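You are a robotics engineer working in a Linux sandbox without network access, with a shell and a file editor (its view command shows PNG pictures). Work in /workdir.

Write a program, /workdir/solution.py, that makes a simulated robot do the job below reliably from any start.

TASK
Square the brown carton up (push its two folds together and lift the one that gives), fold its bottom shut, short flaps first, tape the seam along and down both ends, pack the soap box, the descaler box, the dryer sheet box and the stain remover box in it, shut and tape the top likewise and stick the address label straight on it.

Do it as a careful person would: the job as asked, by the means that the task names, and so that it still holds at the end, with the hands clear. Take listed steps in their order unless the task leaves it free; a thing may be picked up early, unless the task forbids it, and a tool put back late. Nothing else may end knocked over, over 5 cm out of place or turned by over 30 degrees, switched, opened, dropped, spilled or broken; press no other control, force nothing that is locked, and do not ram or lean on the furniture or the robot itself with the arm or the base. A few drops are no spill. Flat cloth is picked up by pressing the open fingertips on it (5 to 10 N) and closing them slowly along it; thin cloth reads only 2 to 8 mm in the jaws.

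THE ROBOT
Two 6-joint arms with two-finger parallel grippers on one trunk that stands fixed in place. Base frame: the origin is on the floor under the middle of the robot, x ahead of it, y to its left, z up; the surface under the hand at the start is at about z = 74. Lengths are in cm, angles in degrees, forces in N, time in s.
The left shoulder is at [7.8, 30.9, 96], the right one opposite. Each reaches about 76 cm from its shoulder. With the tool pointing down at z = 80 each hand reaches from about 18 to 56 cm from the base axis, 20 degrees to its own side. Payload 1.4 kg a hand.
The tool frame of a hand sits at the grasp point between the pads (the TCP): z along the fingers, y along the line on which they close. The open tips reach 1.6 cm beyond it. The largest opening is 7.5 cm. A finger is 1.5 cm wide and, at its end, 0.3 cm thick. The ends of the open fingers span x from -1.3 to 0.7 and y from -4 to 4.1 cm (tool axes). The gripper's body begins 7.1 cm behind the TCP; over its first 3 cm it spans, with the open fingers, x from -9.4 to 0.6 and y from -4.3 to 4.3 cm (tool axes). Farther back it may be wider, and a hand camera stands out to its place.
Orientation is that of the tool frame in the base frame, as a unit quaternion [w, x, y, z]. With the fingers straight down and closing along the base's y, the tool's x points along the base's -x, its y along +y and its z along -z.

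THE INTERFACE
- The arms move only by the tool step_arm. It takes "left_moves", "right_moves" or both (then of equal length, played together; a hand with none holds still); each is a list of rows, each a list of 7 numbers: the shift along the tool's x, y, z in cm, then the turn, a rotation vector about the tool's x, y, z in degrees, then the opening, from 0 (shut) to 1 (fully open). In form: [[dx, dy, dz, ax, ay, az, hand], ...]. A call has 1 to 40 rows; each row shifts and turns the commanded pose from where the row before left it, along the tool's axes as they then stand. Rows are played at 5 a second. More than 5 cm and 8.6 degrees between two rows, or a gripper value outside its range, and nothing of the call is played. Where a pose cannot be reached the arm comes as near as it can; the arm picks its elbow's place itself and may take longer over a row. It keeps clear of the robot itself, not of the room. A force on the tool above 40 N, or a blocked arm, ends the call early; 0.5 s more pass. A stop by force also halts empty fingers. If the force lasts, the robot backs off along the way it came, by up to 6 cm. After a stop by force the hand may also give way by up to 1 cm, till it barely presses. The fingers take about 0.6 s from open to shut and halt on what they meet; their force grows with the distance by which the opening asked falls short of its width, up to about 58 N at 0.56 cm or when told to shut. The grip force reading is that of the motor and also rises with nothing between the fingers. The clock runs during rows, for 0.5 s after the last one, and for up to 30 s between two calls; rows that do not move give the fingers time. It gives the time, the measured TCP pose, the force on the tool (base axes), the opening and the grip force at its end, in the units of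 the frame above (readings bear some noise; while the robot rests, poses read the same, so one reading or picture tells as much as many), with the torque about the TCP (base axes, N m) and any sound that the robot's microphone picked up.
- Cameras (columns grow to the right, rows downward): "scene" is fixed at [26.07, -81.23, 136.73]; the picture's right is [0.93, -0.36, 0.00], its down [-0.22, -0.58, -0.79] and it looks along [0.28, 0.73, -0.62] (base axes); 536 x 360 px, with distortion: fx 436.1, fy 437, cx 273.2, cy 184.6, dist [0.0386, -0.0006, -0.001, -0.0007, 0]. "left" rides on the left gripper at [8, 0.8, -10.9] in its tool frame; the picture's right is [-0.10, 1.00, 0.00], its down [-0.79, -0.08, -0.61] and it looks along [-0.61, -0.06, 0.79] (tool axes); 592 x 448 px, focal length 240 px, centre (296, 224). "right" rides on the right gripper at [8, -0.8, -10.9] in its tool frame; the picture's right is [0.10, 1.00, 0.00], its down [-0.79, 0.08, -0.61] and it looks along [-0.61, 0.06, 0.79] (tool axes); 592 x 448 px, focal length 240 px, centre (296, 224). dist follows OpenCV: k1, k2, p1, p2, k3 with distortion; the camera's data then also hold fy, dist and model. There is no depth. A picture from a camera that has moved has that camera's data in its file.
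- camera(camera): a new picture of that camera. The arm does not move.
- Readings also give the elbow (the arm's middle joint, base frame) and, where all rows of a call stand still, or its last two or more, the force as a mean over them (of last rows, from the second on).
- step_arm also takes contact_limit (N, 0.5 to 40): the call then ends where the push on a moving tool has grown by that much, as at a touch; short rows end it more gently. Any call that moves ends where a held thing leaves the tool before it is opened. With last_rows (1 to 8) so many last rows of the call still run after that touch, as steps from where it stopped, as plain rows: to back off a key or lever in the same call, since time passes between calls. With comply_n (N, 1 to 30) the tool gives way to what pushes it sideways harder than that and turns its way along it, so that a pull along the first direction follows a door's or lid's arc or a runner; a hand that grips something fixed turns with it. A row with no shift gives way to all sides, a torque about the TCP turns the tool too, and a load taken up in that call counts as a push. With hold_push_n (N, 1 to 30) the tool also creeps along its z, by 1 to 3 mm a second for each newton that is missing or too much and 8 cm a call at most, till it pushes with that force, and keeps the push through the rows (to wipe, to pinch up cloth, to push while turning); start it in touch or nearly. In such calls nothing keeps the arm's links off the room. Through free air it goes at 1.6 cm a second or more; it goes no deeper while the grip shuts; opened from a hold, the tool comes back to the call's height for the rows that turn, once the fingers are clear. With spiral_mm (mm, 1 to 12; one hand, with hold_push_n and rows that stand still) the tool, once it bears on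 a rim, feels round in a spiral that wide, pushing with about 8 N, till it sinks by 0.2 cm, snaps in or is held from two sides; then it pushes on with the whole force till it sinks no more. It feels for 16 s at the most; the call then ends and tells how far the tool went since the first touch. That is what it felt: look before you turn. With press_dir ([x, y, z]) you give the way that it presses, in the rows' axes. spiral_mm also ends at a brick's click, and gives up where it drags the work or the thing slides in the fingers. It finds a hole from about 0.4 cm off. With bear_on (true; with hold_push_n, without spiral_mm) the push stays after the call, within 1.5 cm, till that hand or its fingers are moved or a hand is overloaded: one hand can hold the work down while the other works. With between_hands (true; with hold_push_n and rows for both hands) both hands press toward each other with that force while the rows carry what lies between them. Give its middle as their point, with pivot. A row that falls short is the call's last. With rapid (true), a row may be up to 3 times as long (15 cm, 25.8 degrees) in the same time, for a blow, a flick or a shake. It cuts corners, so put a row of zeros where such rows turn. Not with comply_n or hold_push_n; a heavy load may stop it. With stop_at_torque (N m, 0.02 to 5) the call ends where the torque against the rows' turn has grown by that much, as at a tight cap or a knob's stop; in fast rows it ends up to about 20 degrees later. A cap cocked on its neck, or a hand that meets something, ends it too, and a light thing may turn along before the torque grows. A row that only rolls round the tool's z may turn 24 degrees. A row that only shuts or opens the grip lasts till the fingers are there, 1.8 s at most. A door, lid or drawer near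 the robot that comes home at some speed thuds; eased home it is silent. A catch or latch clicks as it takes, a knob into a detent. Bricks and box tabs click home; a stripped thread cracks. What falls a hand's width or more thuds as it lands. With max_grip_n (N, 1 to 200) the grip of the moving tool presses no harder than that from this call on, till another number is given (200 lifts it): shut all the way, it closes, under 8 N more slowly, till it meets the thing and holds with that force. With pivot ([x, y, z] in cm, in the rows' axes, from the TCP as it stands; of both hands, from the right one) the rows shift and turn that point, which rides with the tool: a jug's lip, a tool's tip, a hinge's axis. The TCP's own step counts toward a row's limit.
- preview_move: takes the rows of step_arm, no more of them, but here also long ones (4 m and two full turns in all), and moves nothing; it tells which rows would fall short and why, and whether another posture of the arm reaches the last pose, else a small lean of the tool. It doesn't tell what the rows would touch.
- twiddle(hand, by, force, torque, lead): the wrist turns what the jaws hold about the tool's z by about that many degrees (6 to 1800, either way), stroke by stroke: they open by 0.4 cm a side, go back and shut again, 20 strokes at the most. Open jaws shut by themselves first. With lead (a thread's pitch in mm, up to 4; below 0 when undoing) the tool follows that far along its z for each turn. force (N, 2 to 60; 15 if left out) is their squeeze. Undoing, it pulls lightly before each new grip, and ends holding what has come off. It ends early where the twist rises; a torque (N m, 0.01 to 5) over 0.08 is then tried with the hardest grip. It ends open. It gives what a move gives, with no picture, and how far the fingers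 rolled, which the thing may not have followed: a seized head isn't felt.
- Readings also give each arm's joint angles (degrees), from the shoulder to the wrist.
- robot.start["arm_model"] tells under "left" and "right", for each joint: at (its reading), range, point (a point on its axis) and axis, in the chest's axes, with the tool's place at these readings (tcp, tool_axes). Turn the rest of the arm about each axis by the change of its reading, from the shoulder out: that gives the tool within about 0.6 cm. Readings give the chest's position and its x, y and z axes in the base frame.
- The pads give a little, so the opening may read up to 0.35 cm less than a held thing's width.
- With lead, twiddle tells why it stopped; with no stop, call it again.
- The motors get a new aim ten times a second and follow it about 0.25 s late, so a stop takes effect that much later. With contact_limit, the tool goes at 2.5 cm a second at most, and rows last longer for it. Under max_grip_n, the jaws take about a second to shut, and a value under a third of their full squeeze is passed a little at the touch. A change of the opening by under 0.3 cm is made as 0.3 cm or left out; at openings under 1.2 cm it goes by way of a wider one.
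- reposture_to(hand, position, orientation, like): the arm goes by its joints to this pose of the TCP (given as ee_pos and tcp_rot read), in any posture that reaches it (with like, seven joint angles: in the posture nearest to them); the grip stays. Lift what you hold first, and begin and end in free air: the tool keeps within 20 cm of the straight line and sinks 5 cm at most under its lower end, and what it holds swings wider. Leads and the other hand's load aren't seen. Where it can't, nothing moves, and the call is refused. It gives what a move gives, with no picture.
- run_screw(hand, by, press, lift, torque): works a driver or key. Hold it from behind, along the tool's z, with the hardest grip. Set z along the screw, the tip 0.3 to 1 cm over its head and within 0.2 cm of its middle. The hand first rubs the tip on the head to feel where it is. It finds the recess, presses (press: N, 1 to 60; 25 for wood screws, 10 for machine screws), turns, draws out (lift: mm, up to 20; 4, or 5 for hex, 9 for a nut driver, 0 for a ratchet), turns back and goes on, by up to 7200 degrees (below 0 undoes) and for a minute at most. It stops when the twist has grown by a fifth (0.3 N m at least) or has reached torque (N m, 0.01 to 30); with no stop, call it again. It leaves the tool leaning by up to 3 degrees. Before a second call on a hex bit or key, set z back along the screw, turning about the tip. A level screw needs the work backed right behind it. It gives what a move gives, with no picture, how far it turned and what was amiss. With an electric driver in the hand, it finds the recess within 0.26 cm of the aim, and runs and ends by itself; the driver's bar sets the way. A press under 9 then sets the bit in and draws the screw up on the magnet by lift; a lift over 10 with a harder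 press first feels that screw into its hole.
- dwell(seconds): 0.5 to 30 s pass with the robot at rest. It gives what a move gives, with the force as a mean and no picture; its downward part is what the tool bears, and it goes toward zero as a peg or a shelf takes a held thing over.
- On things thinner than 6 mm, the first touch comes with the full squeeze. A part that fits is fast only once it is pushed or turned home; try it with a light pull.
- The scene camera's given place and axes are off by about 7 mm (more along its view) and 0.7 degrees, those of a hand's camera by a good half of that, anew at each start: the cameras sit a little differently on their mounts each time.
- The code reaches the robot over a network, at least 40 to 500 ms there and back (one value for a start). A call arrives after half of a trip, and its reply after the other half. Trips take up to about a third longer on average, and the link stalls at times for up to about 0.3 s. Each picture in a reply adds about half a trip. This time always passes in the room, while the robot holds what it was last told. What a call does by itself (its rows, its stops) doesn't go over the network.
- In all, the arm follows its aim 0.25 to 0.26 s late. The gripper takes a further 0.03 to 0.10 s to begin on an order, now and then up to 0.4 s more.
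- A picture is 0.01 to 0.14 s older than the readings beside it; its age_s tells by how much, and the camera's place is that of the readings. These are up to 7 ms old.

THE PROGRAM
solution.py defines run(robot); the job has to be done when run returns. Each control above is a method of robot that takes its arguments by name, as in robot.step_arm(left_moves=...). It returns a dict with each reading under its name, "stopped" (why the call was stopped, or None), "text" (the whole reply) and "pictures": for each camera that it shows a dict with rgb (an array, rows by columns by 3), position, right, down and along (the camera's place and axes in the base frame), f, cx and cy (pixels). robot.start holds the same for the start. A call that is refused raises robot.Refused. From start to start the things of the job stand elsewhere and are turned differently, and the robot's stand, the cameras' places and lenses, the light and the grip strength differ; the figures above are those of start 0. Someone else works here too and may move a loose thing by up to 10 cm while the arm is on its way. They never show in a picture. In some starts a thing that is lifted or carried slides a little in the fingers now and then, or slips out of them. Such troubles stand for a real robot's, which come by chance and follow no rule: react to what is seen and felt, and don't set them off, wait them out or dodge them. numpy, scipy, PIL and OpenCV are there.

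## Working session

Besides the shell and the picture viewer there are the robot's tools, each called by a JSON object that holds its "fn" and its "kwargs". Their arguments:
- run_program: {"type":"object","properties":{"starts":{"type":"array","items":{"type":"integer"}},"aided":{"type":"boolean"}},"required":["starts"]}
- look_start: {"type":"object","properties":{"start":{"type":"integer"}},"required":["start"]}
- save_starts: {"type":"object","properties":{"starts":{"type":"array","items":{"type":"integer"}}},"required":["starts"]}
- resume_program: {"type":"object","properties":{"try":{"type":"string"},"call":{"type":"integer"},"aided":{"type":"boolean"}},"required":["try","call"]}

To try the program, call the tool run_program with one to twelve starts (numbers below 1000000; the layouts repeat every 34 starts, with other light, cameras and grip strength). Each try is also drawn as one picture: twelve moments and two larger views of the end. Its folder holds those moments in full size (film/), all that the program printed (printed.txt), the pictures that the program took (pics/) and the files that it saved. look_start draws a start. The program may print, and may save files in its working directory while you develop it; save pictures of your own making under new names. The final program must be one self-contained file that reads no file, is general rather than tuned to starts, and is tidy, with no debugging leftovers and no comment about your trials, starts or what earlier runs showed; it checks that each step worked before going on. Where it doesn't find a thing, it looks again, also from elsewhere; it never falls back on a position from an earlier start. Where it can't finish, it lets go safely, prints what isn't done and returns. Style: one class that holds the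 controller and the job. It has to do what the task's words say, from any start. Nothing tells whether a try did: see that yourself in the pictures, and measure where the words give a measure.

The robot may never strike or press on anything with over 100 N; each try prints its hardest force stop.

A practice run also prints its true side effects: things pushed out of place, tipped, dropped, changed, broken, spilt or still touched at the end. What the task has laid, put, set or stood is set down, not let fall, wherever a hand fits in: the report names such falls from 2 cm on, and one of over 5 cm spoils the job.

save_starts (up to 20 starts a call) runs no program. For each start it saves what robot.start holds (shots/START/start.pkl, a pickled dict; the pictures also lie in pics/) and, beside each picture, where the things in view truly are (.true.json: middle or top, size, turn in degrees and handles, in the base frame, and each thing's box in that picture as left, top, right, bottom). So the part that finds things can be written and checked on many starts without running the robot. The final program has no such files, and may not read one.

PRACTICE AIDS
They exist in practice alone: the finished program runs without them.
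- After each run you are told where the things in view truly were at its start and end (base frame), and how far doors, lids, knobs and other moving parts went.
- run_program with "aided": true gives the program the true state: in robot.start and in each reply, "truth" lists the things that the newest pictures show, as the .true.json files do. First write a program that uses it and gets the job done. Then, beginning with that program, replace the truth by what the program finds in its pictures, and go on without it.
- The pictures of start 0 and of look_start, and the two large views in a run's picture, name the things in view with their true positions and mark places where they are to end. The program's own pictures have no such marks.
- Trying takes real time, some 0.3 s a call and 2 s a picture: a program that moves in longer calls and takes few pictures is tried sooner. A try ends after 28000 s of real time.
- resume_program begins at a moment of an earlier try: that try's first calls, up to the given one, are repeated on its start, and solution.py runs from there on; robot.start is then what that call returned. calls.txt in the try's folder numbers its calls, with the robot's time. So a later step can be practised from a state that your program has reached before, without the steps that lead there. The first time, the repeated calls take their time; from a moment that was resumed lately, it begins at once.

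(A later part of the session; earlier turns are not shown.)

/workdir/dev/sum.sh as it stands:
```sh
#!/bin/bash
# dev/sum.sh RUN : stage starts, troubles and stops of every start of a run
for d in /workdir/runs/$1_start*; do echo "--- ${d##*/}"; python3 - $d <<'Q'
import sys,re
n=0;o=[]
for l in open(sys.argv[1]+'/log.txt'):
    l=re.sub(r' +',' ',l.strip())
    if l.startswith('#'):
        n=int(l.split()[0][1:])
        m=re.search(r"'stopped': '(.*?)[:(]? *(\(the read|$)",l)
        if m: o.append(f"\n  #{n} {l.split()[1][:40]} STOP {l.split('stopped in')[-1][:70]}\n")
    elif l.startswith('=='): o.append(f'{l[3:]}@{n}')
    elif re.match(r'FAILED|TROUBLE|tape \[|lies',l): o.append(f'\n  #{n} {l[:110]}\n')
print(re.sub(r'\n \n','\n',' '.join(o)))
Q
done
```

{"fn": "run_program", "kwargs": {"starts": [15,16,17,18,19,20], "aided": true}}

```text
start 15: the program ran to its end; ended at 607 s after 326 calls; force stops 0; side effects: none; picture: runs/082_start15/film.png
truly, at the start (base frame, cm): brown carton middle [40.0, -17.0, 74.2], turned -68.0 degrees; soap box middle [28.0, 8.0, 75.6], turned 99.0 degrees; brown carton inside top [35.9, -18.7, 81.8], turned -68.0 degrees; descaler box middle [39.0, 13.5, 76.1], turned 116.0 degrees; dryer sheet box middle [37.0, 0.8, 75.8], turned -86.0 degrees; stain remover box middle [54.5, -1.3, 75.8], turned 100.0 degrees; address label middle [52.6, 11.5, 81.5], turned -64.0 degrees; brown carton front bottom flap middle [31.8, -20.4, 74.2], turned to 0.0 degrees (shut 90.0, open 0.0); brown carton left bottom flap middle [31.0, -17.4, 74.8], turned to 0.0 degrees (shut 90.0, open 0.0); brown carton back bottom flap middle [37.5, -34.2, 75.1], turned to 0.0 degrees (shut 90.0, open 0.0); brown carton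 left wall middle [38.8, -14.2, 74.8], turned to 2.0 degrees (shut 90.0, open 0.0); pump housing middle [32.5, 41.0, 77.2], turned -90.0 degrees; brown carton back wall middle [45.7, -30.8, 75.1], turned to 178.0 degrees (shut 90.0, open 0.0); brown carton left top flap middle [46.7, -10.9, 74.8], turned to 0.0 degrees (shut 90.0, open 0.0); brown carton front top flap middle [48.2, -13.6, 74.2], turned to 0.0 degrees (shut 90.0, open 0.0); pump gasket middle [39.9, 61.0, 81.3], turned -90.0 degrees
truly, at the end (base frame, cm): brown carton middle [28.8, -4.7, 86.6], turned -62.0 degrees; soap box middle [37.3, 28.4, 75.6], turned 150.0 degrees; descaler box middle [39.1, 14.7, 76.1], turned 115.0 degrees; dryer sheet box middle [29.0, 22.2, 75.8], turned 30.0 degrees; stain remover box middle [50.0, 25.5, 75.8], turned -150.0 degrees; address label middle [52.6, 11.5, 81.5], turned -64.0 degrees; brown carton back bottom flap middle [39.2, 0.1, 91.7], turned to 90.1 degrees (shut 90.0, open 0.0); brown carton front bottom flap middle [32.1, -2.9, 91.7], turned to 90.3 degrees (shut 90.0, open 0.0); brown carton left bottom flap middle [32.3, 4.6, 91.3], turned to 90.0 degrees (shut 90.0, open 0.0); brown carton back wall middle [42.6, 1.9, 86.6], turned to 92.6 degrees (shut 90.0, open 0.0); red tape gun middle [50.7, -44.1, 76.9], turned -140.0 degrees; brown carton left wall middle [30.7, 8.0, 86.6], turned to 87.4 degrees (shut 90.0, open 0.0); brown carton back top flap middle [42.5, 1.9, 77.8], turned to 1.4 degrees (shut 90.0, open 0.0); carton leaflet middle [73.8, -24.0, 87.3], turned -90.0 degrees; brown carton left top flap middle [30.7, 8.0, 78.2], turned to 1.1 degrees (shut 90.0, open 0.0); label feeder middle [54.9, 12.6, 77.7], turned -64.0 degrees
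truly, parts that move: brown carton front bottom flap turns from 90 (shut) to 0 (open) degrees: 0 at the start, -0.9 to 90.3 on the way, 90.3 at the end; brown carton left bottom flap turns from 90 (shut) to 0 (open) degrees: 0 at the start, -0.3 to 122.9 on the way, 90 at the end; brown carton back bottom flap turns from 90 (shut) to 0 (open) degrees: 0 at the start, -2.8 to 90.3 on the way, 90.1 at the end; brown carton left wall turns from 90 (shut) to 0 (open) degrees: 2 at the start, 2 to 135 on the way, 87.4 at the end; brown carton back wall turns from 90 (shut) to 0 (open) degrees: 178 at the start, 45 to 178 on the way, 92.6 at the end; brown carton left top flap turns from 90 (shut) to 0 (open) degrees: 0 at the start, 0 to 1.4 on the way, 1.1 at the end; brown carton front top flap turns from 90 (shut) to 0 (open) degrees: 0 at the start, -6.4 to 2.8 on the way, -1.1 at the end; brown carton back top flap turns from 90 (shut) to 0 (open) degrees: 0 at the start, -11.2 to 8.5 on the way, 1.4 at the end
FAILED tape the right arm was stopped on its way

start 16: the program ran to its end; ended at 1250 s after 612 calls; force stops 0; side effects: none; picture: runs/082_start16/film.png
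truly, at the start (base frame, cm): brown carton middle [44.5, -6.7, 74.2], turned -117.0 degrees; soap box middle [42.7, 13.0, 75.6], turned 82.0 degrees; brown carton inside top [40.5, -4.7, 81.8], turned -117.0 degrees; descaler box middle [38.8, 26.7, 76.1], turned 29.0 degrees; dryer sheet box middle [59.0, 9.3, 75.8], turned 103.0 degrees; stain remover box middle [63.9, -8.3, 75.8], turned -77.0 degrees; address label middle [50.2, 27.6, 81.5], turned -104.0 degrees; label feeder middle [52.7, 27.0, 77.7], turned -104.0 degrees; brown carton left bottom flap middle [38.3, -0.2, 74.8], turned to 0.0 degrees (shut 90.0, open 0.0); brown carton front bottom flap middle [36.6, -2.7, 74.2], turned to 0.0 degrees (shut 90.0, open 0.0); brown carton right wall middle [36.3, -22.8, 74.4], turned to 2.0 degrees (shut 90.0, open 0.0); red tape gun middle [51.0, -44.9, 76.9], turned 24.0 degrees; brown carton right top flap middle [43.9, -26.6, 74.4], turned to -0.0 degrees (shut 90.0, open 0.0); brown carton right bottom flap middle [28.8, -18.9, 74.4], turned to -0.0 degrees (shut 90.0, open 0.0); brown carton left wall middle [45.9, -4.0, 74.8], turned to 2.0 degrees (shut 90.0, open 0.0); brown carton back wall middle [37.7, -20.1, 75.1], turned to 178.0 degrees (shut 90.0, open 0.0)
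truly, at the end (base frame, cm): address label middle [38.7, -21.9, 84.5], turned -145.0 degrees; pump housing middle [37.5, 51.0, 77.2], turned -90.0 degrees; scrap tray middle [49.4, 52.0, 75.2], turned -90.0 degrees; brown carton back wall middle [35.0, -24.9, 79.2], turned to 90.6 degrees (shut 90.0, open 0.0); brown carton back top flap middle [38.1, -22.6, 84.3], turned to 90.2 degrees (shut 90.0, open 0.0); label feeder middle [52.7, 27.0, 77.7], turned -104.0 degrees; red tape gun middle [50.8, -44.9, 76.9], turned 23.0 degrees; brown carton right wall middle [47.4, -29.0, 79.2], turned to 89.4 degrees (shut 90.0, open 0.0)
truly, parts that move: brown carton left bottom flap turns from 90 (shut) to 0 (open) degrees: 0 at the start, -0.7 to 127.5 on the way, 89.8 at the end; brown carton front bottom flap turns from 90 (shut) to 0 (open) degrees: 0 at the start, -0.5 to 90.3 on the way, 90.1 at the end; brown carton right wall turns from 90 (shut) to 0 (open) degrees: 2 at the start, 2 to 135 on the way, 89.4 at the end; brown carton right top flap turns from 90 (shut) to 0 (open) degrees: -0 at the start, -0 to 113 on the way, 89.9 at the end; brown carton right bottom flap turns from 90 (shut) to 0 (open) degrees: -0 at the start, -0 to 120.5 on the way, 89.7 at the end; brown carton left wall turns from 90 (shut) to 0 (open) degrees: 2 at the start, 2 to 135 on the way, 89.4 at the end; brown carton back wall turns from 90 (shut) to 0 (open) degrees: 178 at the start, 45 to 178 on the way, 90.6 at the end; brown carton back bottom flap turns from 90 (shut) to 0 (open) degrees: 0 at the start, -2.4 to 90.3 on the way, 90 at the end

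start 17: the program ran to its end; ended at 1177 s after 600 calls; force stops 0; side effects: none; picture: runs/082_start17/film.png
truly, at the start (base frame, cm): brown carton middle [44.3, -14.4, 74.2], turned -84.0 degrees; soap box middle [36.7, 5.4, 75.6], turned 15.0 degrees; brown carton inside top [39.9, -14.8, 81.8], turned -84.0 degrees; descaler box middle [41.0, 15.3, 76.1], turned 126.0 degrees; dryer sheet box middle [57.0, 16.0, 75.8], turned 83.0 degrees; stain remover box middle [52.6, 3.5, 75.8], turned -176.0 degrees; address label middle [66.2, 10.4, 81.5], turned -78.0 degrees; pump housing middle [42.5, 46.0, 77.2], turned -90.0 degrees; brown carton left bottom flap middle [35.6, -12.2, 74.8], turned to 0.0 degrees (shut 90.0, open 0.0); brown carton front bottom flap middle [35.5, -15.3, 74.2], turned to 0.0 degrees (shut 90.0, open 0.0); pump gasket middle [49.9, 66.0, 81.3], turned -90.0 degrees; brown carton left wall middle [44.0, -11.4, 74.8], turned to 2.0 degrees (shut 90.0, open 0.0); scrap tray middle [54.4, 47.0, 75.2], turned -90.0 degrees; brown carton back bottom flap middle [36.9, -30.2, 75.1], turned to 0.0 degrees (shut 90.0, open 0.0); brown carton left top flap middle [52.5, -10.6, 74.8], turned to 0.0 degrees (shut 90.0, open 0.0); brown carton back wall middle [45.8, -29.3, 75.1], turned to 178.0 degrees (shut 90.0, open 0.0)
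truly, at the end (base frame, cm): brown carton middle [48.4, -15.7, 79.2], turned -54.0 degrees; address label middle [40.4, -22.0, 84.5], turned -144.0 degrees; brown carton back wall middle [36.1, -24.9, 79.2], turned to 90.5 degrees (shut 90.0, open 0.0); red tape gun middle [51.0, -52.6, 76.9], turned 13.0 degrees; brown carton back top flap middle [39.2, -22.6, 84.3], turned to 90.2 degrees (shut 90.0, open 0.0); brown carton right wall middle [48.6, -28.9, 79.2], turned to 89.5 degrees (shut 90.0, open 0.0)
truly, parts that move: brown carton left bottom flap turns from 90 (shut) to 0 (open) degrees: 0 at the start, -0.1 to 130.2 on the way, 89.8 at the end; brown carton front bottom flap turns from 90 (shut) to 0 (open) degrees: 0 at the start, -1.1 to 90.3 on the way, 90 at the end; brown carton left wall turns from 90 (shut) to 0 (open) degrees: 2 at the start, 2 to 135 on the way, 89.5 at the end; brown carton back bottom flap turns from 90 (shut) to 0 (open) degrees: 0 at the start, -3 to 90.3 on the way, 90 at the end; brown carton left top flap turns from 90 (shut) to 0 (open) degrees: 0 at the start, -1.5 to 130 on the way, 89.9 at the end; brown carton back wall turns from 90 (shut) to 0 (open) degrees: 178 at the start, 45 to 178 on the way, 90.5 at the end; brown carton back top flap turns from 90 (shut) to 0 (open) degrees: 0 at the start, -2.8 to 90.3 on the way, 90.2 at the end; brown carton front top flap turns from 90 (shut) to 0 (open) degrees: 0 at the start, -1.8 to 90.3 on the way, 90.2 at the end

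start 18: the program ran to its end; ended at 780 s after 374 calls; force stops 0; side effects: none; picture: runs/082_start18/film.png
truly, at the start (base frame, cm): brown carton middle [42.3, -4.7, 74.2], turned -80.0 degrees; soap box middle [47.8, 17.3, 75.6], turned 61.0 degrees; brown carton inside top [37.9, -5.5, 81.8], turned -80.0 degrees; descaler box middle [39.7, 28.0, 76.1], turned -88.0 degrees; dryer sheet box middle [64.6, 5.1, 75.8], turned -11.0 degrees; stain remover box middle [66.8, -7.3, 75.8], turned -59.0 degrees; address label middle [61.8, 23.3, 81.5], turned -114.0 degrees; pump housing middle [42.5, 51.0, 77.2], turned -90.0 degrees; pump gasket middle [49.9, 71.0, 81.3], turned -90.0 degrees; red tape gun middle [57.1, -47.3, 76.9], turned 15.0 degrees; scrap tray middle [54.4, 52.0, 75.2], turned -90.0 degrees; brown carton right bottom flap middle [37.1, -23.9, 74.4], turned to -0.0 degrees (shut 90.0, open 0.0); brown carton back bottom flap middle [36.2, -21.0, 75.1], turned to 0.0 degrees (shut 90.0, open 0.0); brown carton right wall middle [45.5, -22.4, 74.4], turned to 2.0 degrees (shut 90.0, open 0.0); brown carton back wall middle [45.0, -19.4, 75.1], turned to 178.0 degrees (shut 90.0, open 0.0); brown carton back top flap middle [53.7, -17.8, 75.1], turned to 0.0 degrees (shut 90.0, open 0.0)
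truly, at the end (base frame, cm): brown carton middle [56.1, -21.0, 89.5], turned -136.0 degrees; soap box middle [47.8, 17.3, 75.6], turned 61.0 degrees; descaler box middle [39.7, 28.0, 76.1], turned -88.0 degrees; dryer sheet box middle [64.6, 5.1, 75.8], turned -11.0 degrees; stain remover box middle [66.8, -7.3, 75.8], turned -59.0 degrees; address label middle [61.8, 23.3, 81.5], turned -114.0 degrees; brown carton front top flap middle [50.0, -14.6, 89.6], turned to -1.0 degrees (shut 90.0, open 0.0); brown carton right top flap middle [41.8, -23.0, 81.9], turned to -10.8 degrees (shut 90.0, open 0.0); brown carton right wall middle [48.1, -28.6, 81.8], turned to 87.4 degrees (shut 90.0, open 0.0); brown carton left top flap middle [57.7, -7.8, 81.8], turned to 0.9 degrees (shut 90.0, open 0.0); brown carton right bottom flap middle [54.1, -29.4, 81.7], turned to 89.9 degrees (shut 90.0, open 0.0); brown carton back top flap middle [49.5, -15.0, 74.2], turned to 0.6 degrees (shut 90.0, open 0.0); brown carton left wall middle [63.6, -13.9, 81.8], turned to 87.4 degrees (shut 90.0, open 0.0); brown carton back bottom flap middle [59.1, -25.1, 78.0], turned to 90.2 degrees (shut 90.0, open 0.0); brown carton back wall middle [55.7, -21.5, 74.2], turned to 92.6 degrees (shut 90.0, open 0.0); brown carton left bottom flap middle [64.1, -19.9, 82.0], turned to 89.9 degrees (shut 90.0, open 0.0)
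truly, parts that move: brown carton right bottom flap turns from 90 (shut) to 0 (open) degrees: -0 at the start, -0 to 118.8 on the way, 89.9 at the end; brown carton back bottom flap turns from 90 (shut) to 0 (open) degrees: 0 at the start, -3.5 to 90.3 on the way, 90.2 at the end; brown carton right wall turns from 90 (shut) to 0 (open) degrees: 2 at the start, 2 to 135 on the way, 87.4 at the end; brown carton back wall turns from 90 (shut) to 0 (open) degrees: 178 at the start, 45 to 178 on the way, 92.6 at the end; brown carton back top flap turns from 90 (shut) to 0 (open) degrees: 0 at the start, -3.7 to 1.3 on the way, 0.6 at the end; brown carton left bottom flap turns from 90 (shut) to 0 (open) degrees: 0 at the start, 0 to 131 on the way, 89.9 at the end; brown carton front bottom flap turns from 90 (shut) to 0 (open) degrees: 0 at the start, -0.4 to 90.3 on the way, 90.1 at the end; brown carton left wall turns from 90 (shut) to 0 (open) degrees: 2 at the start, 2 to 135 on the way, 87.4 at the end
FAILED turn_over the carton is not standing as it should

start 19: the program ran to its end; ended at 1535 s after 746 calls; force stops 0; side effects: none; picture: runs/082_start19/film.png
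truly, at the start (base frame, cm): brown carton middle [52.4, -16.5, 74.2], turned -90.0 degrees; soap box middle [41.3, 1.0, 75.6], turned 145.0 degrees; brown carton inside top [47.9, -16.5, 81.8], turned -90.0 degrees; descaler box middle [46.7, 18.7, 76.1], turned -14.0 degrees; dryer sheet box middle [51.3, 6.1, 75.8], turned -77.0 degrees; stain remover box middle [71.2, -18.5, 75.8], turned -30.0 degrees; address label middle [66.9, 10.5, 81.5], turned -90.0 degrees; brown carton back bottom flap middle [43.5, -31.5, 75.1], turned to 0.0 degrees (shut 90.0, open 0.0); brown carton front bottom flap middle [43.5, -16.5, 74.2], turned to 0.0 degrees (shut 90.0, open 0.0); brown carton right bottom flap middle [43.9, -34.5, 74.4], turned to -0.0 degrees (shut 90.0, open 0.0); brown carton left bottom flap middle [43.9, -13.5, 74.8], turned to 0.0 degrees (shut 90.0, open 0.0); brown carton back wall middle [52.4, -31.5, 75.1], turned to 178.0 degrees (shut 90.0, open 0.0); pump housing middle [47.5, 41.0, 77.2], turned -90.0 degrees; brown carton right wall middle [52.4, -34.5, 74.4], turned to 2.0 degrees (shut 90.0, open 0.0); brown carton left wall middle [52.4, -13.5, 74.8], turned to 2.0 degrees (shut 90.0, open 0.0); brown carton back top flap middle [61.3, -31.5, 75.1], turned to 0.0 degrees (shut 90.0, open 0.0)
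truly, at the end (base frame, cm): brown carton middle [52.0, -12.6, 79.2], turned -25.0 degrees; address label middle [66.9, 10.5, 81.5], turned -90.0 degrees; brown carton left top flap middle [42.4, -16.7, 83.9], turned to 90.0 degrees (shut 90.0, open 0.0); brown carton left wall middle [38.9, -15.0, 79.2], turned to 90.8 degrees (shut 90.0, open 0.0); brown carton front top flap middle [50.4, -16.0, 84.3], turned to 90.3 degrees (shut 90.0, open 0.0); brown carton back top flap middle [46.9, -22.9, 84.3], turned to 90.2 degrees (shut 90.0, open 0.0); brown carton back wall middle [45.3, -26.4, 79.2], turned to 89.2 degrees (shut 90.0, open 0.0); brown carton right top flap middle [54.9, -22.3, 83.9], turned to 90.0 degrees (shut 90.0, open 0.0); brown carton right wall middle [58.3, -24.0, 79.2], turned to 90.8 degrees (shut 90.0, open 0.0); red tape gun middle [50.5, -50.7, 76.9], turned -110.0 degrees; label feeder middle [69.5, 10.5, 77.7], turned -90.0 degrees
truly, parts that move: brown carton back bottom flap turns from 90 (shut) to 0 (open) degrees: 0 at the start, -1.9 to 90.1 on the way, 90 at the end; brown carton front bottom flap turns from 90 (shut) to 0 (open) degrees: 0 at the start, -1 to 90.3 on the way, 90 at the end; brown carton right bottom flap turns from 90 (shut) to 0 (open) degrees: -0 at the start, -0 to 119.3 on the way, 89.7 at the end; brown carton left bottom flap turns from 90 (shut) to 0 (open) degrees: 0 at the start, 0 to 126.6 on the way, 89.8 at the end; brown carton back wall turns from 90 (shut) to 0 (open) degrees: 178 at the start, 45 to 178 on the way, 89.2 at the end; brown carton right wall turns from 90 (shut) to 0 (open) degrees: 2 at the start, 2 to 135 on the way, 90.8 at the end; brown carton left wall turns from 90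 (shut) to 0 (open) degrees: 2 at the start, 2 to 135 on the way, 90.8 at the end; brown carton back top flap turns from 90 (shut) to 0 (open) degrees: 0 at the start, -2.8 to 90.3 on the way, 90.2 at the end
FAILED tape the right hand cannot reach the side of the carton

start 20: the program ran to its end; ended at 1327 s after 623 calls; force stops 0; side effects: none; picture: runs/082_start20/film.png
truly, at the start (base frame, cm): brown carton middle [43.0, -24.9, 74.2], turned -98.0 degrees; soap box middle [33.8, -4.4, 75.6], turned -31.0 degrees; brown carton inside top [38.6, -24.3, 81.8], turned -98.0 degrees; descaler box middle [33.6, 15.4, 76.1], turned 103.0 degrees; dryer sheet box middle [48.1, 2.7, 75.8], turned 94.0 degrees; stain remover box middle [61.2, -13.8, 75.8], turned 135.0 degrees; address label middle [58.6, 8.4, 81.5], turned -81.0 degrees; brown carton left bottom flap middle [35.0, -20.8, 74.8], turned to 0.0 degrees (shut 90.0, open 0.0); pump housing middle [37.5, 36.0, 77.2], turned -90.0 degrees; brown carton front bottom flap middle [34.2, -23.7, 74.2], turned to 0.0 degrees (shut 90.0, open 0.0); brown carton left wall middle [43.5, -21.9, 74.8], turned to 2.0 degrees (shut 90.0, open 0.0); brown carton back bottom flap middle [32.2, -38.6, 75.1], turned to 0.0 degrees (shut 90.0, open 0.0); pump gasket middle [44.9, 56.0, 81.3], turned -90.0 degrees; brown carton back wall middle [41.0, -39.8, 75.1], turned to 178.0 degrees (shut 90.0, open 0.0); brown carton left top flap middle [51.9, -23.1, 74.8], turned to 0.0 degrees (shut 90.0, open 0.0); brown carton front top flap middle [51.9, -26.1, 74.2], turned to 0.0 degrees (shut 90.0, open 0.0)
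truly, at the end (base frame, cm): brown carton middle [47.4, -16.7, 79.2], turned -59.0 degrees; address label middle [38.1, -22.6, 84.5], turned -151.0 degrees; pump housing middle [37.5, 36.0, 77.2], turned -90.0 degrees; scrap tray middle [49.4, 37.0, 75.2], turned -90.0 degrees; brown carton back wall middle [34.2, -24.6, 79.2], turned to 90.1 degrees (shut 90.0, open 0.0); brown carton back top flap middle [37.5, -22.6, 84.3], turned to 90.2 degrees (shut 90.0, open 0.0); brown carton right wall middle [46.2, -29.8, 79.2], turned to 89.9 degrees (shut 90.0, open 0.0); red tape gun middle [53.8, -59.1, 76.9], turned 4.0 degrees; brown carton front top flap middle [44.1, -18.7, 84.3], turned to 90.2 degrees (shut 90.0, open 0.0); brown carton left top flap middle [37.2, -14.7, 83.9], turned to 89.9 degrees (shut 90.0, open 0.0)
truly, parts that move: brown carton left bottom flap turns from 90 (shut) to 0 (open) degrees: 0 at the start, 0 to 123.6 on the way, 89.8 at the end; brown carton front bottom flap turns from 90 (shut) to 0 (open) degrees: 0 at the start, -0.8 to 90.3 on the way, 90.1 at the end; brown carton left wall turns from 90 (shut) to 0 (open) degrees: 2 at the start, 2 to 135 on the way, 89.9 at the end; brown carton back bottom flap turns from 90 (shut) to 0 (open) degrees: 0 at the start, -2.2 to 90.3 on the way, 90 at the end; brown carton back wall turns from 90 (shut) to 0 (open) degrees: 178 at the start, 45 to 178 on the way, 90.1 at the end; brown carton left top flap turns from 90 (shut) to 0 (open) degrees: 0 at the start, -2.2 to 130.1 on the way, 89.9 at the end; brown carton front top flap turns from 90 (shut) to 0 (open) degrees: 0 at the start, -4.1 to 90.3 on the way, 90.2 at the end; brown carton back top flap turns from 90 (shut)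 to 0 (open) degrees: 0 at the start, -2.5 to 90.3 on the way, 90.2 at the end
```

```bash
cd /workdir && dev/sum.sh 082 && sed -n 330,700p src/e_job.py
```

```text
--- 082_start15
survey@0 clear_space@7 square_up@36 bring_to_work_spot@84 stand_up@97 fold_flaps@113 turn_for_taping@176 fold_near_flap@179 shut_far_flap@194 tape@204 
  #317 tape [whole False
  #323 travel:620/go_and_look:678/see_tape:875/ STOP  row 1 (right hand)': 'the arm was blocked (hand on
  #326 FAILED tape the right arm was stopped on its way

--- 082_start16
survey@0 clear_space@7 square_up@23 bring_to_work_spot@39 stand_up@52 fold_flaps@66 turn_for_taping@128 fold_near_flap@131 shut_far_flap@144 tape@154 
  #231 tape [whole True
  #237 tape [1. 1.] bare [0. 0.]
 turn_over@237 
  #269 lies 0 0 q0.84 [1. 0.]
 pack@269 fold_flaps@428 turn_for_taping@481 fold_near_flap@484 shut_far_flap@498 tape@508 
  #572 tape [whole True
  #578 tape [1. 1.] bare [0. 0.]
 take_label@578 stick_label@588 return_gun@599
--- 082_start17
survey@0 clear_space@7 square_up@35 bring_to_work_spot@51 stand_up@64 fold_flaps@78 turn_for_taping@141 fold_near_flap@144 shut_far_flap@157 tape@167 
  #237 tape [whole True
  #244 tape [1. 1.] bare [0. 0.]
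 turn_over@244 
  #276 lies 0 0 q0.87 [1. 0.]
 pack@276 
  #361 reach:518/move_box:1752/fetch:1809/pack: STOP  row 6 (left hand)': 'the held thing left the tool; the commanded pose
 fold_flaps@426 turn_for_taping@481 fold_near_flap@484 shut_far_flap@497 tape@507 
  #560 tape [whole True
  #566 tape [1. 1.] bare [0. 0.]
 take_label@566 stick_label@576 return_gun@587
--- 082_start18
survey@0 clear_space@7 square_up@7 bring_to_work_spot@26 stand_up@39 fold_flaps@53 turn_for_taping@117 fold_near_flap@120 shut_far_flap@133 tape@143 
  #190 roll:1529/tape_seam:1587/tape:1554 STOP  row 2 (right hand)': 'the arm was blocked; the commanded pose is now 
  #214 tape [whole False
  #221 tape [0.6 1. ] bare [0.4 0. ]
  #226 tape [0.6 1. ] bare [0.4 0. ]
  #275 roll:1529/tape_seam:1582/tape:1554 STOP  row 2 (right hand)': 'the arm was blocked; the commanded pose
  #279 roll:1529/tape_seam:1582/tape:1554 STOP  row 18 (right hand)': 'the arm was blocked; the commanded pos
  #292 roll:1529/tape_seam:1587/tape:1554 STOP  row 4 (right hand)': 'the arm was blocked; the commanded pose
  #323 tape [whole True
  #329 tape [1. 1.] bare [0. 0.]
 turn_over@329 
  #361 lies 0 0 q0.35 [0. 0.]
  #361 lies 0 90 q0.28 [0. 0.]
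  #361 lies -90 0 q0.35 [0. 1.]
  #361 lies -90 90 q0.40 [0. 0.]
  #366 lies 0 0 q0.10 [0. 0.]
  #366 lies 0 90 q0.45 [0. 0.]
  #366 lies -90 0 q0.21 [0. 0.]
  #366 lies -90 90 q0.34 [0. 0.]
  #371 lies 0 0 q0.35 [0. 0.]
  #371 lies 0 90 q0.31 [0. 0.]
  #371 lies -90 0 q0.19 [0.4 1. ]
  #371 lies -90 90 q0.68 [0. 0.]
  #371 FAILED turn_over the carton is not standing as it should

--- 082_start19
survey@0 clear_space@7 square_up@35 bring_to_work_spot@51 stand_up@64 fold_flaps@78 turn_for_taping@141 fold_near_flap@144 shut_far_flap@157 tape@167 
  #227 tape [whole True
  #233 tape [1. 1.] bare [0. 0.]
 turn_over@233 
  #265 lies 0 0 q0.83 [1. 1.]
 pack@265 fold_flaps@397 turn_for_taping@450 fold_near_flap@453 shut_far_flap@465 tape@475 
  #527 tape [whole False
  #533 tape [0.8 1. ] bare [0.2 0. ]
  #545 bring_gun:1486/take_gun:1506/tape_seam:1 STOP  row 4 (right hand)': 'the held thing left the tool; the commanded pos
  #560 take_gun:1510/tape_seam:1573/tape:1554 STOP  row 2 (right hand)': 'the held thing left the tool; the commanded pos
  #612 roll:1529/tape_seam:1587/tape:1554 STOP  row 5 (right hand)': 'the arm was blocked; the commanded pose
  #640 tape [whole False
  #646 tape [1. 1.] bare [0. 0.]
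  #679 roll:1529/tape_seam:1582/tape:1554 STOP  row 6 (right hand)': 'the arm was blocked; the commanded pose is now 
  #683 roll:1529/tape_seam:1582/tape:1554 STOP  row 22 (right hand)': 'the arm was blocked; the commanded pos
  #688 roll:1529/tape_seam:1582/tape:1554 STOP  row 4 (right hand)': 'the arm was blocked; the commanded pose
  #692 roll:1529/tape_seam:1582/tape:1554 STOP  row 21 (right hand)': 'the arm was blocked; the commanded pos
  #704 roll:1529/tape_seam:1587/tape:1554 STOP  row 5 (right hand)': 'the arm was blocked; the commanded pose
  #708 roll:1529/tape_seam:1587/tape:1554 STOP  row 21 (right hand)': 'the arm was blocked; the commanded pose is now
  #712 roll:1529/tape_seam:1587/tape:1554 STOP  row 20 (right hand)': 'the arm was blocked; the commanded pose is now
  #737 tape [whole False
  #743 tape [1. 1.] bare [0. 0.]
  #743 FAILED tape the right hand cannot reach the side of the carton

--- 082_start20
survey@0 clear_space@7 square_up@47 bring_to_work_spot@63 stand_up@76 fold_flaps@90 turn_for_taping@152 fold_near_flap@155 shut_far_flap@170 tape@180 
  #256 tape [whole True
  #262 tape [1. 1.] bare [0. 0.]
 turn_over@262 
  #294 lies 0 0 q0.84 [1. 0.]
 pack@294 fold_flaps@429 turn_for_taping@483 fold_near_flap@486 shut_far_flap@498 tape@509 
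  #572 tape [whole True
  #578 tape [1. 1.] bare [0. 0.]
 take_label@578 stick_label@588 return_gun@599
            self.travel(LEFT, *self.far_flap_grip(angle, 15), 0.5)
            self.reach(LEFT, self.far_flap_grip(angle, 12.5), self.far_flap_grip(angle), step=2)
            self.grip(LEFT, 0, max_grip_n=200)
        raise RuntimeError('the far flap was missed')

    def fold_right_flap(self):
        def tool(a):
            return (self.axes @ down(np.interp(a, (40, 80), (-30, -8)), np.interp(a, (25, 70), (50, 36))),
                    np.interp(a, (40, 90), (-3, 0.6)))

        for attempt in range(4):
            self.hold_far_flap()
            outward = rot(self.axes[:, 0], 4 - 2 * (not attempt))  # the far flap leans out of the way, more at each attempt
            held = (self.tip(LEFT) + outward @ (4 * Z) - 4 * Z, outward @ self.aim(LEFT)[1], ZERO)
            self.travel(RIGHT, self.at(-15, -4, 9), self.axes @ down(-35, 50), 0)
            self.glance(LEFT, RIGHT)
            self.reach(RIGHT, (self.at(-11.8, -3, 5.9),))
            hinge = self.at(-HALF_LONG, -1.5, 0) + 1.5 * self.axes[:, 1]
            if self.fold(RIGHT, hinge, self.axes[:, 0], tool, 104, lambda a: held) > 88:
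                return
            self.move(left=held[:2], right=[(self.tip(RIGHT) + self.axes @ vec(-3, 0, 4), tool(30)[0]), (self.at(-15, -4, 9), None)], step=2)
        raise RuntimeError('the right flap stuck')

    def roll_far_flap(self, angle):
        return pushing(LEFT, *self.far_flap_grip(angle), -4 * Z, -42 * self.axes[:, 0])

    def fold_far_flap(self):
        """Tipped a little, the far flap keeps one short flap down while the other is pressed; then it goes over both."""
        tool, u, end = self.axes @ down(-8, 36), self.axes[:, 0], -1
        for attempt in range(5):
            for angle in ((30, 47) if attempt else (20,)):
                self.move(left=self.roll_far_flap(angle), step=1, turn=4, wait=1)
                self.trace(f'tipped {self.far_flap_angle():.0f}')
                if self.far_flap_angle() < angle - 8 or self.gap(LEFT) > 0.5:
                    self.move(left=self.roll_far_flap(20), step=1, turn=4)
                    break
            else:
                if attempt:
                    self.move(right=[(self.at(5 * end, 0.6, 3), tool), (self.at(0, 2, 9), self.axes @ down(-30, 40))], step=2)
                    self.set_carton(upper=(86, 86, 45, 0))
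                    return
            self.move(right=[(self.at(5 * end, 0.6, 5.5), tool), (self.at(-5.5 * end, 0.6, 5.5), None)], step=2)
            end = -end
            self.fold(RIGHT, self.at(HALF_LONG * end, 0, 0), -u * end, lambda a: (tool, -0.6 * end), 99,
                      lambda a: (*self.far_flap_grip(18), -36 * u), force=4, ease=20, angle=54)
        raise RuntimeError('the far flap stuck')

    def turn_for_taping(self):
        """Turn the carton by its far flap, so that each hand has its own side of the seam."""
        self.travel(RIGHT, vec(self.spot[0] - 6, self.spot[1] - 20, 99), down(20, 35), 1)
        start, yaw = self.centre, heading(self.axes[:, 0])
        goal = vec(*self.taping_spot, start[2])
        way = []
        for t in (0.25, 0.5, 0.75, 1):
            self.set_carton(start + (goal - start) * t, rot(Z, yaw + (TAPE_YAW - yaw) * t))
            way.append(pushing(LEFT, *self.far_flap_grip(45), ZERO, -25 * self.axes[:, 0]))
        self.move(left=way, step=1.5, turn=4, wait=2)
        self.see_carton([RIGHT])

    def fold_near_flap(self):
        """Push the near flap flat while the far one gives way to it, and keep it there."""
        def tool(a):
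            return self.axes @ down(-58, np.interp(a, (30, 80), (50, 38))), 0

        def giving_way(a):
            angle = np.interp(a, (35, 65), (64, 42))
            return (*self.far_flap_grip(angle), -self.axes[:, 0] * (angle - 35))

        for attempt in range(3):
            self.hold_far_flap()
            self.travel(RIGHT, self.at(-2.5, 11, 9), tool(0)[0], 0)
            self.move(left=self.roll_far_flap(64), step=1, turn=4)
            self.reach(RIGHT, (self.at(-1.5, 9, 6.5),))
            if self.fold(RIGHT, self.at(-1.5, 7.5, 0.35), -self.axes[:, 1], tool, 90, giving_way, force=4, ease=20) > 74:
                return
            self.move(right=[(self.tip(RIGHT) + self.axes @ vec(0, 3, 3), tool(0)[0]), (self.at(-2.5, 11, 9), None)], step=2)
            self.see_carton([RIGHT], flaps=[(60, 20)])
        raise RuntimeError('the near flap stuck')

    def shut_far_flap(self):
        """The left hand lets go of the far flap and takes over the holding of both long flaps."""
        self.move(left=self.far_flap_grip(37), step=1, turn=4)
        self.grip(LEFT, 0.3)
        self.move(left=[self.far_flap_grip(37, 13), (self.at(15, -3, 7), self.axes @ down(180, 55), 1)])
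        self.press_long_flaps(-1.2)
        self.move(right=[(self.tip(RIGHT) + Z, self.pose(RIGHT)[1]), (self.at(-6, 6, 7), None)], step=2)
        self.set_carton(upper=SHUT)

    def press_long_flaps(self, v):
        """Come down on the long flaps with the left hand's jaws across the seam, starting so far to the near side."""
        across, aside = self.axes @ down(180, 42), ZERO
        self.move(left=(self.at(8, v, 8.5), across, 1))
        self.reach(LEFT, (self.at(HOLD, v, 6.5),))
        for shift, height, opening, force in ((0.8, 4.4, 1, 1), (0.4, 3.4, 1, 4), (0, 2.2, 0.85, 8), (0, 0.9, 0.45, 16)):
            goal = self.at(HOLD, shift * v, height)
            self.move(left=(*pushing(LEFT, goal + aside, across, -force * (Z + 0.2 * self.axes[:, 0]), max_lag=11), opening), step=1, wait=1)
            aside = aside + 0.8 * self.axes[:, 1] * ((goal - self.tip(LEFT)) @ self.axes[:, 1])

    # ------------------------------------------------------------------ taping

    def set_gun(self, x, y, yaw):
        """Note where the gun's roll lies and the heading from its handle to its head."""
        self.gun = vec(x, y, yaw)
        for name, (middle, half) in GUN_PARTS.items():
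            self.obstacles[name] = (*self.on_gun(middle), half)

    def on_gun(self, point, axes=np.eye(3), pose=None):
        """A point and axes of the lying gun, in the base frame."""
        x, y, yaw = self.gun if pose is None else pose
        frame = rot(Z, yaw)
        return vec(x, y, TABLE + GUN_HEIGHT) + (point - ROLL) @ frame.T, frame @ axes

    def gun_trouble(self, grip, pose):
        """How awkward it is for the right hand to take the lying gun in this grip; inf where it cannot."""
        p, axes = self.on_gun(*GUN_GRIPS[grip], pose)
        q, margin = self.posture(RIGHT, p, axes)
        margin = min(margin, self.posture(RIGHT, p - 6 * axes[:, 2], axes)[1] + 4)
        if margin < 4 or self.clearance(RIGHT, q, 1, (*GUN_PARTS, 'table', 'arm')) < 0.5:
            return np.inf
        others = [box for name, box in self.obstacles.items() if name not in GUN_PARTS]
        room = (box_distance(self.on_gun(GUN_BALLS[:, :3], pose=pose)[0], *others) - GUN_BALLS[:, 3]).min()
        return 0.02 * max(0, 18 - margin)**2 + 2 * max(0, 2.5 - room)**2 + 60 * (1 - self.table_round(pose, 6))

    def table_round(self, place, radius):
        """The share of a circle round this place that lies on the table."""
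        return sample(self.on_table, (place + radius * RING - GRID[0, 0])[:, 1::-1]).mean()

    def plan_gun_way(self, arrival):
        """The easiest way to move the lying gun, as a list of (grip, pose); arrival gives the cost of ending so."""
        turns = round(360 / GUN_STEP[2])
        x, y, yaw = map(round, (self.gun - self.gun_home) / GUN_STEP)
        first, troubles = (x, y, yaw % turns), {}
        queue = [(0, False, [(grip, *first)]) for grip in range(len(GUN_GRIPS))]

        def held(node):
            return node[0], self.gun if node[1:] == first else self.gun_home + GUN_STEP * node[1:]

        while queue:
            cost, arrived, way = heapq.heappop(queue)
            grip, x, y, yaw = node = way[-1]
            if arrived:
                return [held(node) for node in way]
            if node in troubles:
                continue
            trouble = troubles[node] = self.gun_trouble(*held(node))
            if trouble == np.inf:
                continue
            cost += trouble * (0.5 if len(way) > 1 and way[-2][0] == grip else 2)
            steps = [((i * i + j * j + k * k)**0.5 * (1.3 if grip else 1), (grip, x + i, y + j, (yaw + k) % turns))
                     for i, j, k in product((-1, 0, 1), repeat=3)]
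            for more, onward in steps + [(9 + trouble, (other, x, y, yaw)) for other in range(len(GUN_GRIPS))]:
                if onward not in troubles:
                    heapq.heappush(queue, (cost + more, False, way + [onward]))
            if (more := arrival(*held(node))) < np.inf:
                heapq.heappush(queue, (cost + more + trouble, True, way))
        raise RuntimeError('the tape gun is out of reach')

    def gun_aim(self, roller, gun_axes, force=ZERO, borne=1):
        """Aim for the roller of the held gun; the hand bears this share of its weight."""
        axes = gun_axes @ self.held_gun.T
        weight = Z * GUN_WEIGHT * borne
        return pushing(RIGHT, roller, axes, force + weight, np.cross(gun_axes @ (GUN_MASS_CENTRE - ROLLER), weight), self.roller)

    def over_table(self, rise, borne=1):
        """Aim that holds the gun flat, so high over where it is noted to lie."""
        return self.gun_aim(*self.on_gun(ROLLER + rise * Z), borne=borne)

    def grasp_gun(self, grip):
        """Look at the gun from close by and take its handle. False if it lies elsewhere or was missed."""
        expected, (p, axes) = self.gun, self.on_gun(*grip)
        above = self.need(RIGHT, [(0.3 * (10 - back) + 0.2 * abs(aside), p - back * axes[:, 2] + aside * axes[:, 0])
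                                  for back in (10, 8, 6) for aside in (0, 3, -3)], lambda p: [(p, axes, 1)], GUN_PARTS)
        self.travel(RIGHT, above, axes, 1)
        self.see_gun()
        if norm(wrap(self.gun - expected) / GUN_STEP) > 0.7:
            return False
        p, axes = self.on_gun(*grip)
        self.reach(RIGHT, (p - 5 * axes[:, 2], axes), (p, None))
        self.grip(RIGHT, 0, max_grip_n=200)
        self.held_gun = grip[1].T
        self.roller = self.held_gun @ (ROLLER - grip[0]) + TIP
        if 1.7 < self.gap(RIGHT) < 2.7:
            self.load[RIGHT] = np.column_stack([(GUN_BALLS[:, :3] - ROLLER) @ self.held_gun.T + self.roller, GUN_BALLS[:, 3]])
            return True
        self.release_gun()
        return False

    def release_gun(self):
        self.load[RIGHT] = EMPTY
        self.set_gun(*self.gun)
        self.grip(RIGHT, 1)
        self.move(right=(self.tip(RIGHT) - 7 * self.aim(RIGHT)[1][:, 2], None))

    def lay_gun_down(self):
        self.move(right=[self.over_table(0.5), self.over_table(0, 0)], point=self.roller, step=1, wait=2)
        self.release_gun()

    def bring_gun(self, arrival):
        """Move the gun, close over the table and changing grips as needed, to where arrival is cheapest; it ends in the hand."""
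        for attempt in range(12):
            way = self.plan_gun_way(arrival)
            grip, aims = way[0][0], []
            self.trace('gun way ' + ' '.join(f'{g}:{pose}' for (g, pose), (h, _) in zip(way, way[1:] + [(-1, 0)]) if g != h))
            if not self.grasp_gun(GUN_GRIPS[grip]):
                continue
            leg = list(takewhile(lambda held: held[0] == grip, way))
            for _, pose in leg:
                self.set_gun(*pose)
                aims.append(self.over_table(0.3, 0.7) if grip else self.over_table(2.5))
            try:
                self.move(right=aims, point=self.roller, step=2.5, turn=5, wait=1)
            except Lost:
                self.find_gun()
                continue
            if len(leg) == len(way):
                return
            self.lay_gun_down()
        raise RuntimeError('the tape gun could not be taken')

    def take_gun(self):
        """Bring the gun beside the carton's right end and stand it up there, in front of that wall."""
        start = self.at(-HALF_LONG - 6.5, 0, -4), working_gun(heading(self.axes[:, 0]), 6)

        def arrival(grip, pose):
            if grip or (norm(self.on_gun(GUN_BALLS[:, :3], pose=pose)[0][:, :2] - self.spot) - GUN_BALLS[:, 3]).min() < 16:
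                return np.inf
            way = 0.3 * abs(wrap(pose[2] - heading(start[1][:, 2]))) + 0.5 * norm((self.on_gun(GUN_GRIPS[0][0], pose=pose)[0] - start[0])[:2])
            return way + 30 * (1 - self.table_round(pose, 15))

        for attempt in range(4):
            self.bring_gun(arrival)
            for name in GUN_PARTS:
                del self.obstacles[name]
            try:
                self.move(right=self.over_table(5), point=self.roller, step=2)
                return self.travel(RIGHT, *self.gun_aim(*start), point=self.roller, speed=0.7)
            except Lost:
                self.find_gun()
        raise RuntimeError('the tape gun could not be held')

    def put_gun_down(self):
        self.travel(RIGHT, *self.over_table(5), point=self.roller, speed=0.7)
        self.lay_gun_down()

    def roll(self, *way):
        """Lead the roller through (u, w, lean, push along u, push down), making good what the tape holds back
        and what the grip gives under the push."""
        for u, w, lean, along, onto in way:
            goal, push = self.at(u, 0, LID + w), self.axes[:, 0] * along - Z * onto
            free = np.eye(3) - np.outer(push, push) / max(push @ push, 1e-9)
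            self.drag, self.give = free @ self.drag, self.give * (onto > 3)
            for attempt in range(3):
                aim = self.gun_aim(goal + self.drag - self.give * Z, working_gun(heading(self.axes[:, 0]), lean), push)
                self.move(right=aim, point=self.roller, step=0.8, wait=1)
                error = goal - self.tip(RIGHT, self.roller)
                before, self.give = self.give, np.clip(error[2], 0, 1.5) * (onto > 3)
                self.drag = np.clip(self.drag + 0.7 * free @ error, -3, 3)
                if onto > 3: self.trace(f'give {error[2]:.1f}')
                if norm(free @ error) < 0.6 and self.give < before + 0.5:
                    break

    def hold_long_flaps(self):
        """See to it that the left hand holds both long flaps shut."""
        for attempt in range(4):
            if norm(self.tip(LEFT) - self.at(HOLD, 0, 0.9)) < 3:
                if self.see_seam():
                    return
                self.move(left=[(self.tip(LEFT) + Z, self.axes @ down(180, 42)), (self.at(8, 0, 9), None, 1)], step=2)
                self.see_carton([LEFT], flaps=[TENT[2:], SHUT[2:]])
            self.travel(LEFT, self.at(8, 0, 10), self.axes @ down(180, 42), 1)
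            self.press_long_flaps(0)
        raise RuntimeError('the long flaps did not shut')

    def tape(self):
        """Tape the upper seam, if need be again and pressing harder, until one strip covers it and both ends."""
        for attempt in range(5):
            self.whole = False
            try:
                self.tape_seam(min(attempt, 2))
            except RuntimeError as trouble:
                self.trace(f'TROUBLE {trouble}')
                with suppress(RuntimeError):
                    self.free_hands(LEFT, RIGHT)
                with suppress(RuntimeError):
                    self.find_gun()
            if self.see_tape() and (self.whole or attempt > 2):
                return
            if norm(self.centre[:2] - self.taping_spot) > 3.5 or abs(heading(self.axes[:, 0]) - TAPE_YAW) > 10:
                self.shift(self.taping_spot, TAPE_YAW, self.centre[2] - TABLE - 1)
        raise RuntimeError('the tape does not cover the seam and both ends')

    def tape_seam(self, harder):
        """Roll tape up the right end, along the seam and down the left end, and note whether it stayed whole."""
        beside = self.need(LEFT, [(0.15 * abs(yaw - 132) + 0.1 * abs(tilt - 60), self.axes @ down(yaw, tilt, -60))
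                                  for yaw in (132, 140, 148, 156) for tilt in (60, 66)],
                           lambda axes: [(self.at(7, -5.6, w), axes, 0) for w in (4, 0.8)], ('carton', 'arm'))
        wall, side, top = HALF_LONG + 1.45, 6.5 + harder, 11 + 1.5 * harder
        self.take_gun()
        self.hold_long_flaps()
        self.drag, self.give, self.heard = ZERO, 0, ''
        for force in (side, side + 2):
            self.roll((-wall - 1, -4.7, 4, 0, 0), (-wall, -4.7, 4, force, 0), (-wall, -3, 7, force, 0))
            if 'rip' in self.heard:
                break
        else:
            raise RuntimeError('the tape did not stick')
        self.roll((-wall, -1.5, 15, force, 0), (-wall, -1, 18, 1, 0), (-wall, 2.2, 25, 0, 0), (-9.8, 2.2, 25, 0, 0),
                  (-9.8, 1.3, 25, 0, top - 1), (-7.5, 1.3, 25, 0, top), (-5, 1.3, 25, 0, top), (-5, 1.3, 25, 0, 6))
        self.move(left=[(self.at(HOLD, 0, 1.2), self.axes @ down(180, 42)), (self.at(9.5, 0, 2.4), None), (self.at(17, -2, 3.5), None, 0)], step=2)
        self.travel(LEFT, self.at(7, -5.6, 4), beside)
        self.move(left=[(self.at(7, -5.6, 1.5), None), pushing(LEFT, self.at(7, -5.6, 0.8), beside, -11 * Z, max_lag=11)], step=1, wait=1)
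        self.roll((-5, 1.3, 25, 0, top), (-1, 1.3, 36, 0, top), (3, 1.3, 44, 0, top), (7, 1.3, 48, 0, top), (9.7, 1.3, 48, 0, top - 1), (9.9, 1.3, 48, 0, 2),
                  (wall + 0.7, 1, 50, 0, 0), (wall + 0.7, -1.2, 53, 0, 0), *[(wall, w, 53, -side, 0) for w in (-1.2, -2.5, -3.8)])
        self.whole = 'snap' not in self.heard
        self.roll((wall, -5, 53, -side, 0))
        self.drag = ZERO
        self.roll((wall, -5, 53, -1, 0), (wall + 2, -5, 50, 0, 0), (wall + 10, -4, 42, 0, 0), (wall + 7, 2, 40, 0, 0), (wall - 2, 5, 35, 0, 0))
        self.move(left=[(self.at(7, -5.6, 0.8), beside), (self.at(7, -5.6, 2.6), None)], step=1, wait=1)
        self.move(left=(self.at(12, -10, 6), None))
        self.trace(f'tape [whole {self.whole}')
        self.put_gun_down()

    # ------------------------------------------------------------------ turning over

    def carry(self, way, overhang=0):
        """Take the carton between the fingertips, by its short walls, and lead it through the states
        (middle between the tips, yaw, turn of the hands about that line, squeeze, push down)."""
        sides, tools, fix = {LEFT: 1, RIGHT: -1}, {}, {LEFT: ZERO, RIGHT: ZERO}

        def place(hand, middle, yaw, out=0):
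            under = max(0, -sides[hand] * overhang)  # under a wall that leans over, the tip sits higher and comes from farther out
            rise = 0.06 * under + max(0, 1.5 * (out - 1.5))
            return middle + rot(Z, yaw) @ X * sides[hand] * (HALF_LONG + 0.7 + out + sin(under) * (rise + out)) + Z * rise

        def hold(hand, tool, middle, yaw, turn, squeeze=0, weight=0, out=0):
            p, axes = place(hand, middle, yaw, out), rot(Z, yaw) @ rot(X, turn) @ tool
            if squeeze:
                p, axes = pushing(hand, p, axes, -rot(Z, yaw) @ X * sides[hand] * squeeze - Z * weight / 2, max_lag=12)
            return p + fix[hand] * bool(squeeze), axes, 0

        def go(*states, wait=0):
            self.move(**{hand: [hold(hand, tools[hand], *state) for state in states] for hand in sides}, step=1, turn=4, wait=wait)
            middle, yaw = states[-1][:2]
            for hand in sides:
                error = place(hand, middle, yaw) - self.tip(hand)
                fix[hand] = np.clip(fix[hand] + 0.5 * rot(Z, yaw) @ (error @ rot(Z, yaw) * vec(0, 1, 1)), -2, 2)

        first, last = (*way[0][:3], 0, 0), (*way[-1][:3], 0, 0)
        for hand, side in sides.items():
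            options = [(0.05 * abs(lean - 42) + 0.03 * abs(ahead) + 0.02 * abs(roll),
                        rot(Y, side * (lean - 0.7 * side * overhang)) @ rot(X, -ahead) @ down(-90, 0, roll))
                       for lean in (42, 34, 50, 58) for ahead in (0, 15, -15, 30, 45, 60) for roll in (0, -25, 25, -50, 50)]
            tests = [(*first, 4), (*last, 4)] + way[::-1]
            tools[hand] = self.choose(hand, options, lambda tool: (hold(hand, tool, *state) for state in tests),
                                      ignore=('carton', 'arm'), room=min(2.5, way[0][0][2] - TABLE - 0.3))
            if tools[hand] is None:
                raise RuntimeError(f'the {hand} hand cannot reach the side of the carton')
        for hand in sides:
            self.travel(hand, *hold(hand, tools[hand], *first, 4))
        go((*first, 1.5), first, (*first[:3], 2), wait=1)
        for state in way:
            go(state, wait=1)
        go(last, (*last, 1.5), (*last, 4))

    def shift(self, place, yaw, height):
        """Set the carton down at another place and heading, holding it at this height."""
        start, end, start_yaw = vec(*self.centre[:2], TABLE + height), vec(*place, TABLE + height), heading(self.axes[:, 0])
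        way = [(start + (end - start) * t + Z * lift, start_yaw + (yaw - start_yaw) * t, 0, 6)
               for t, lift in ((0, 0), (0.05, 0.7), (0.5, 0.7), (1, 0.7), (1, 0))]
        self.carry(way)
        self.set_carton(vec(*place, self.centre[2]), rot(Z, yaw - start_yaw) @ self.axes)
```

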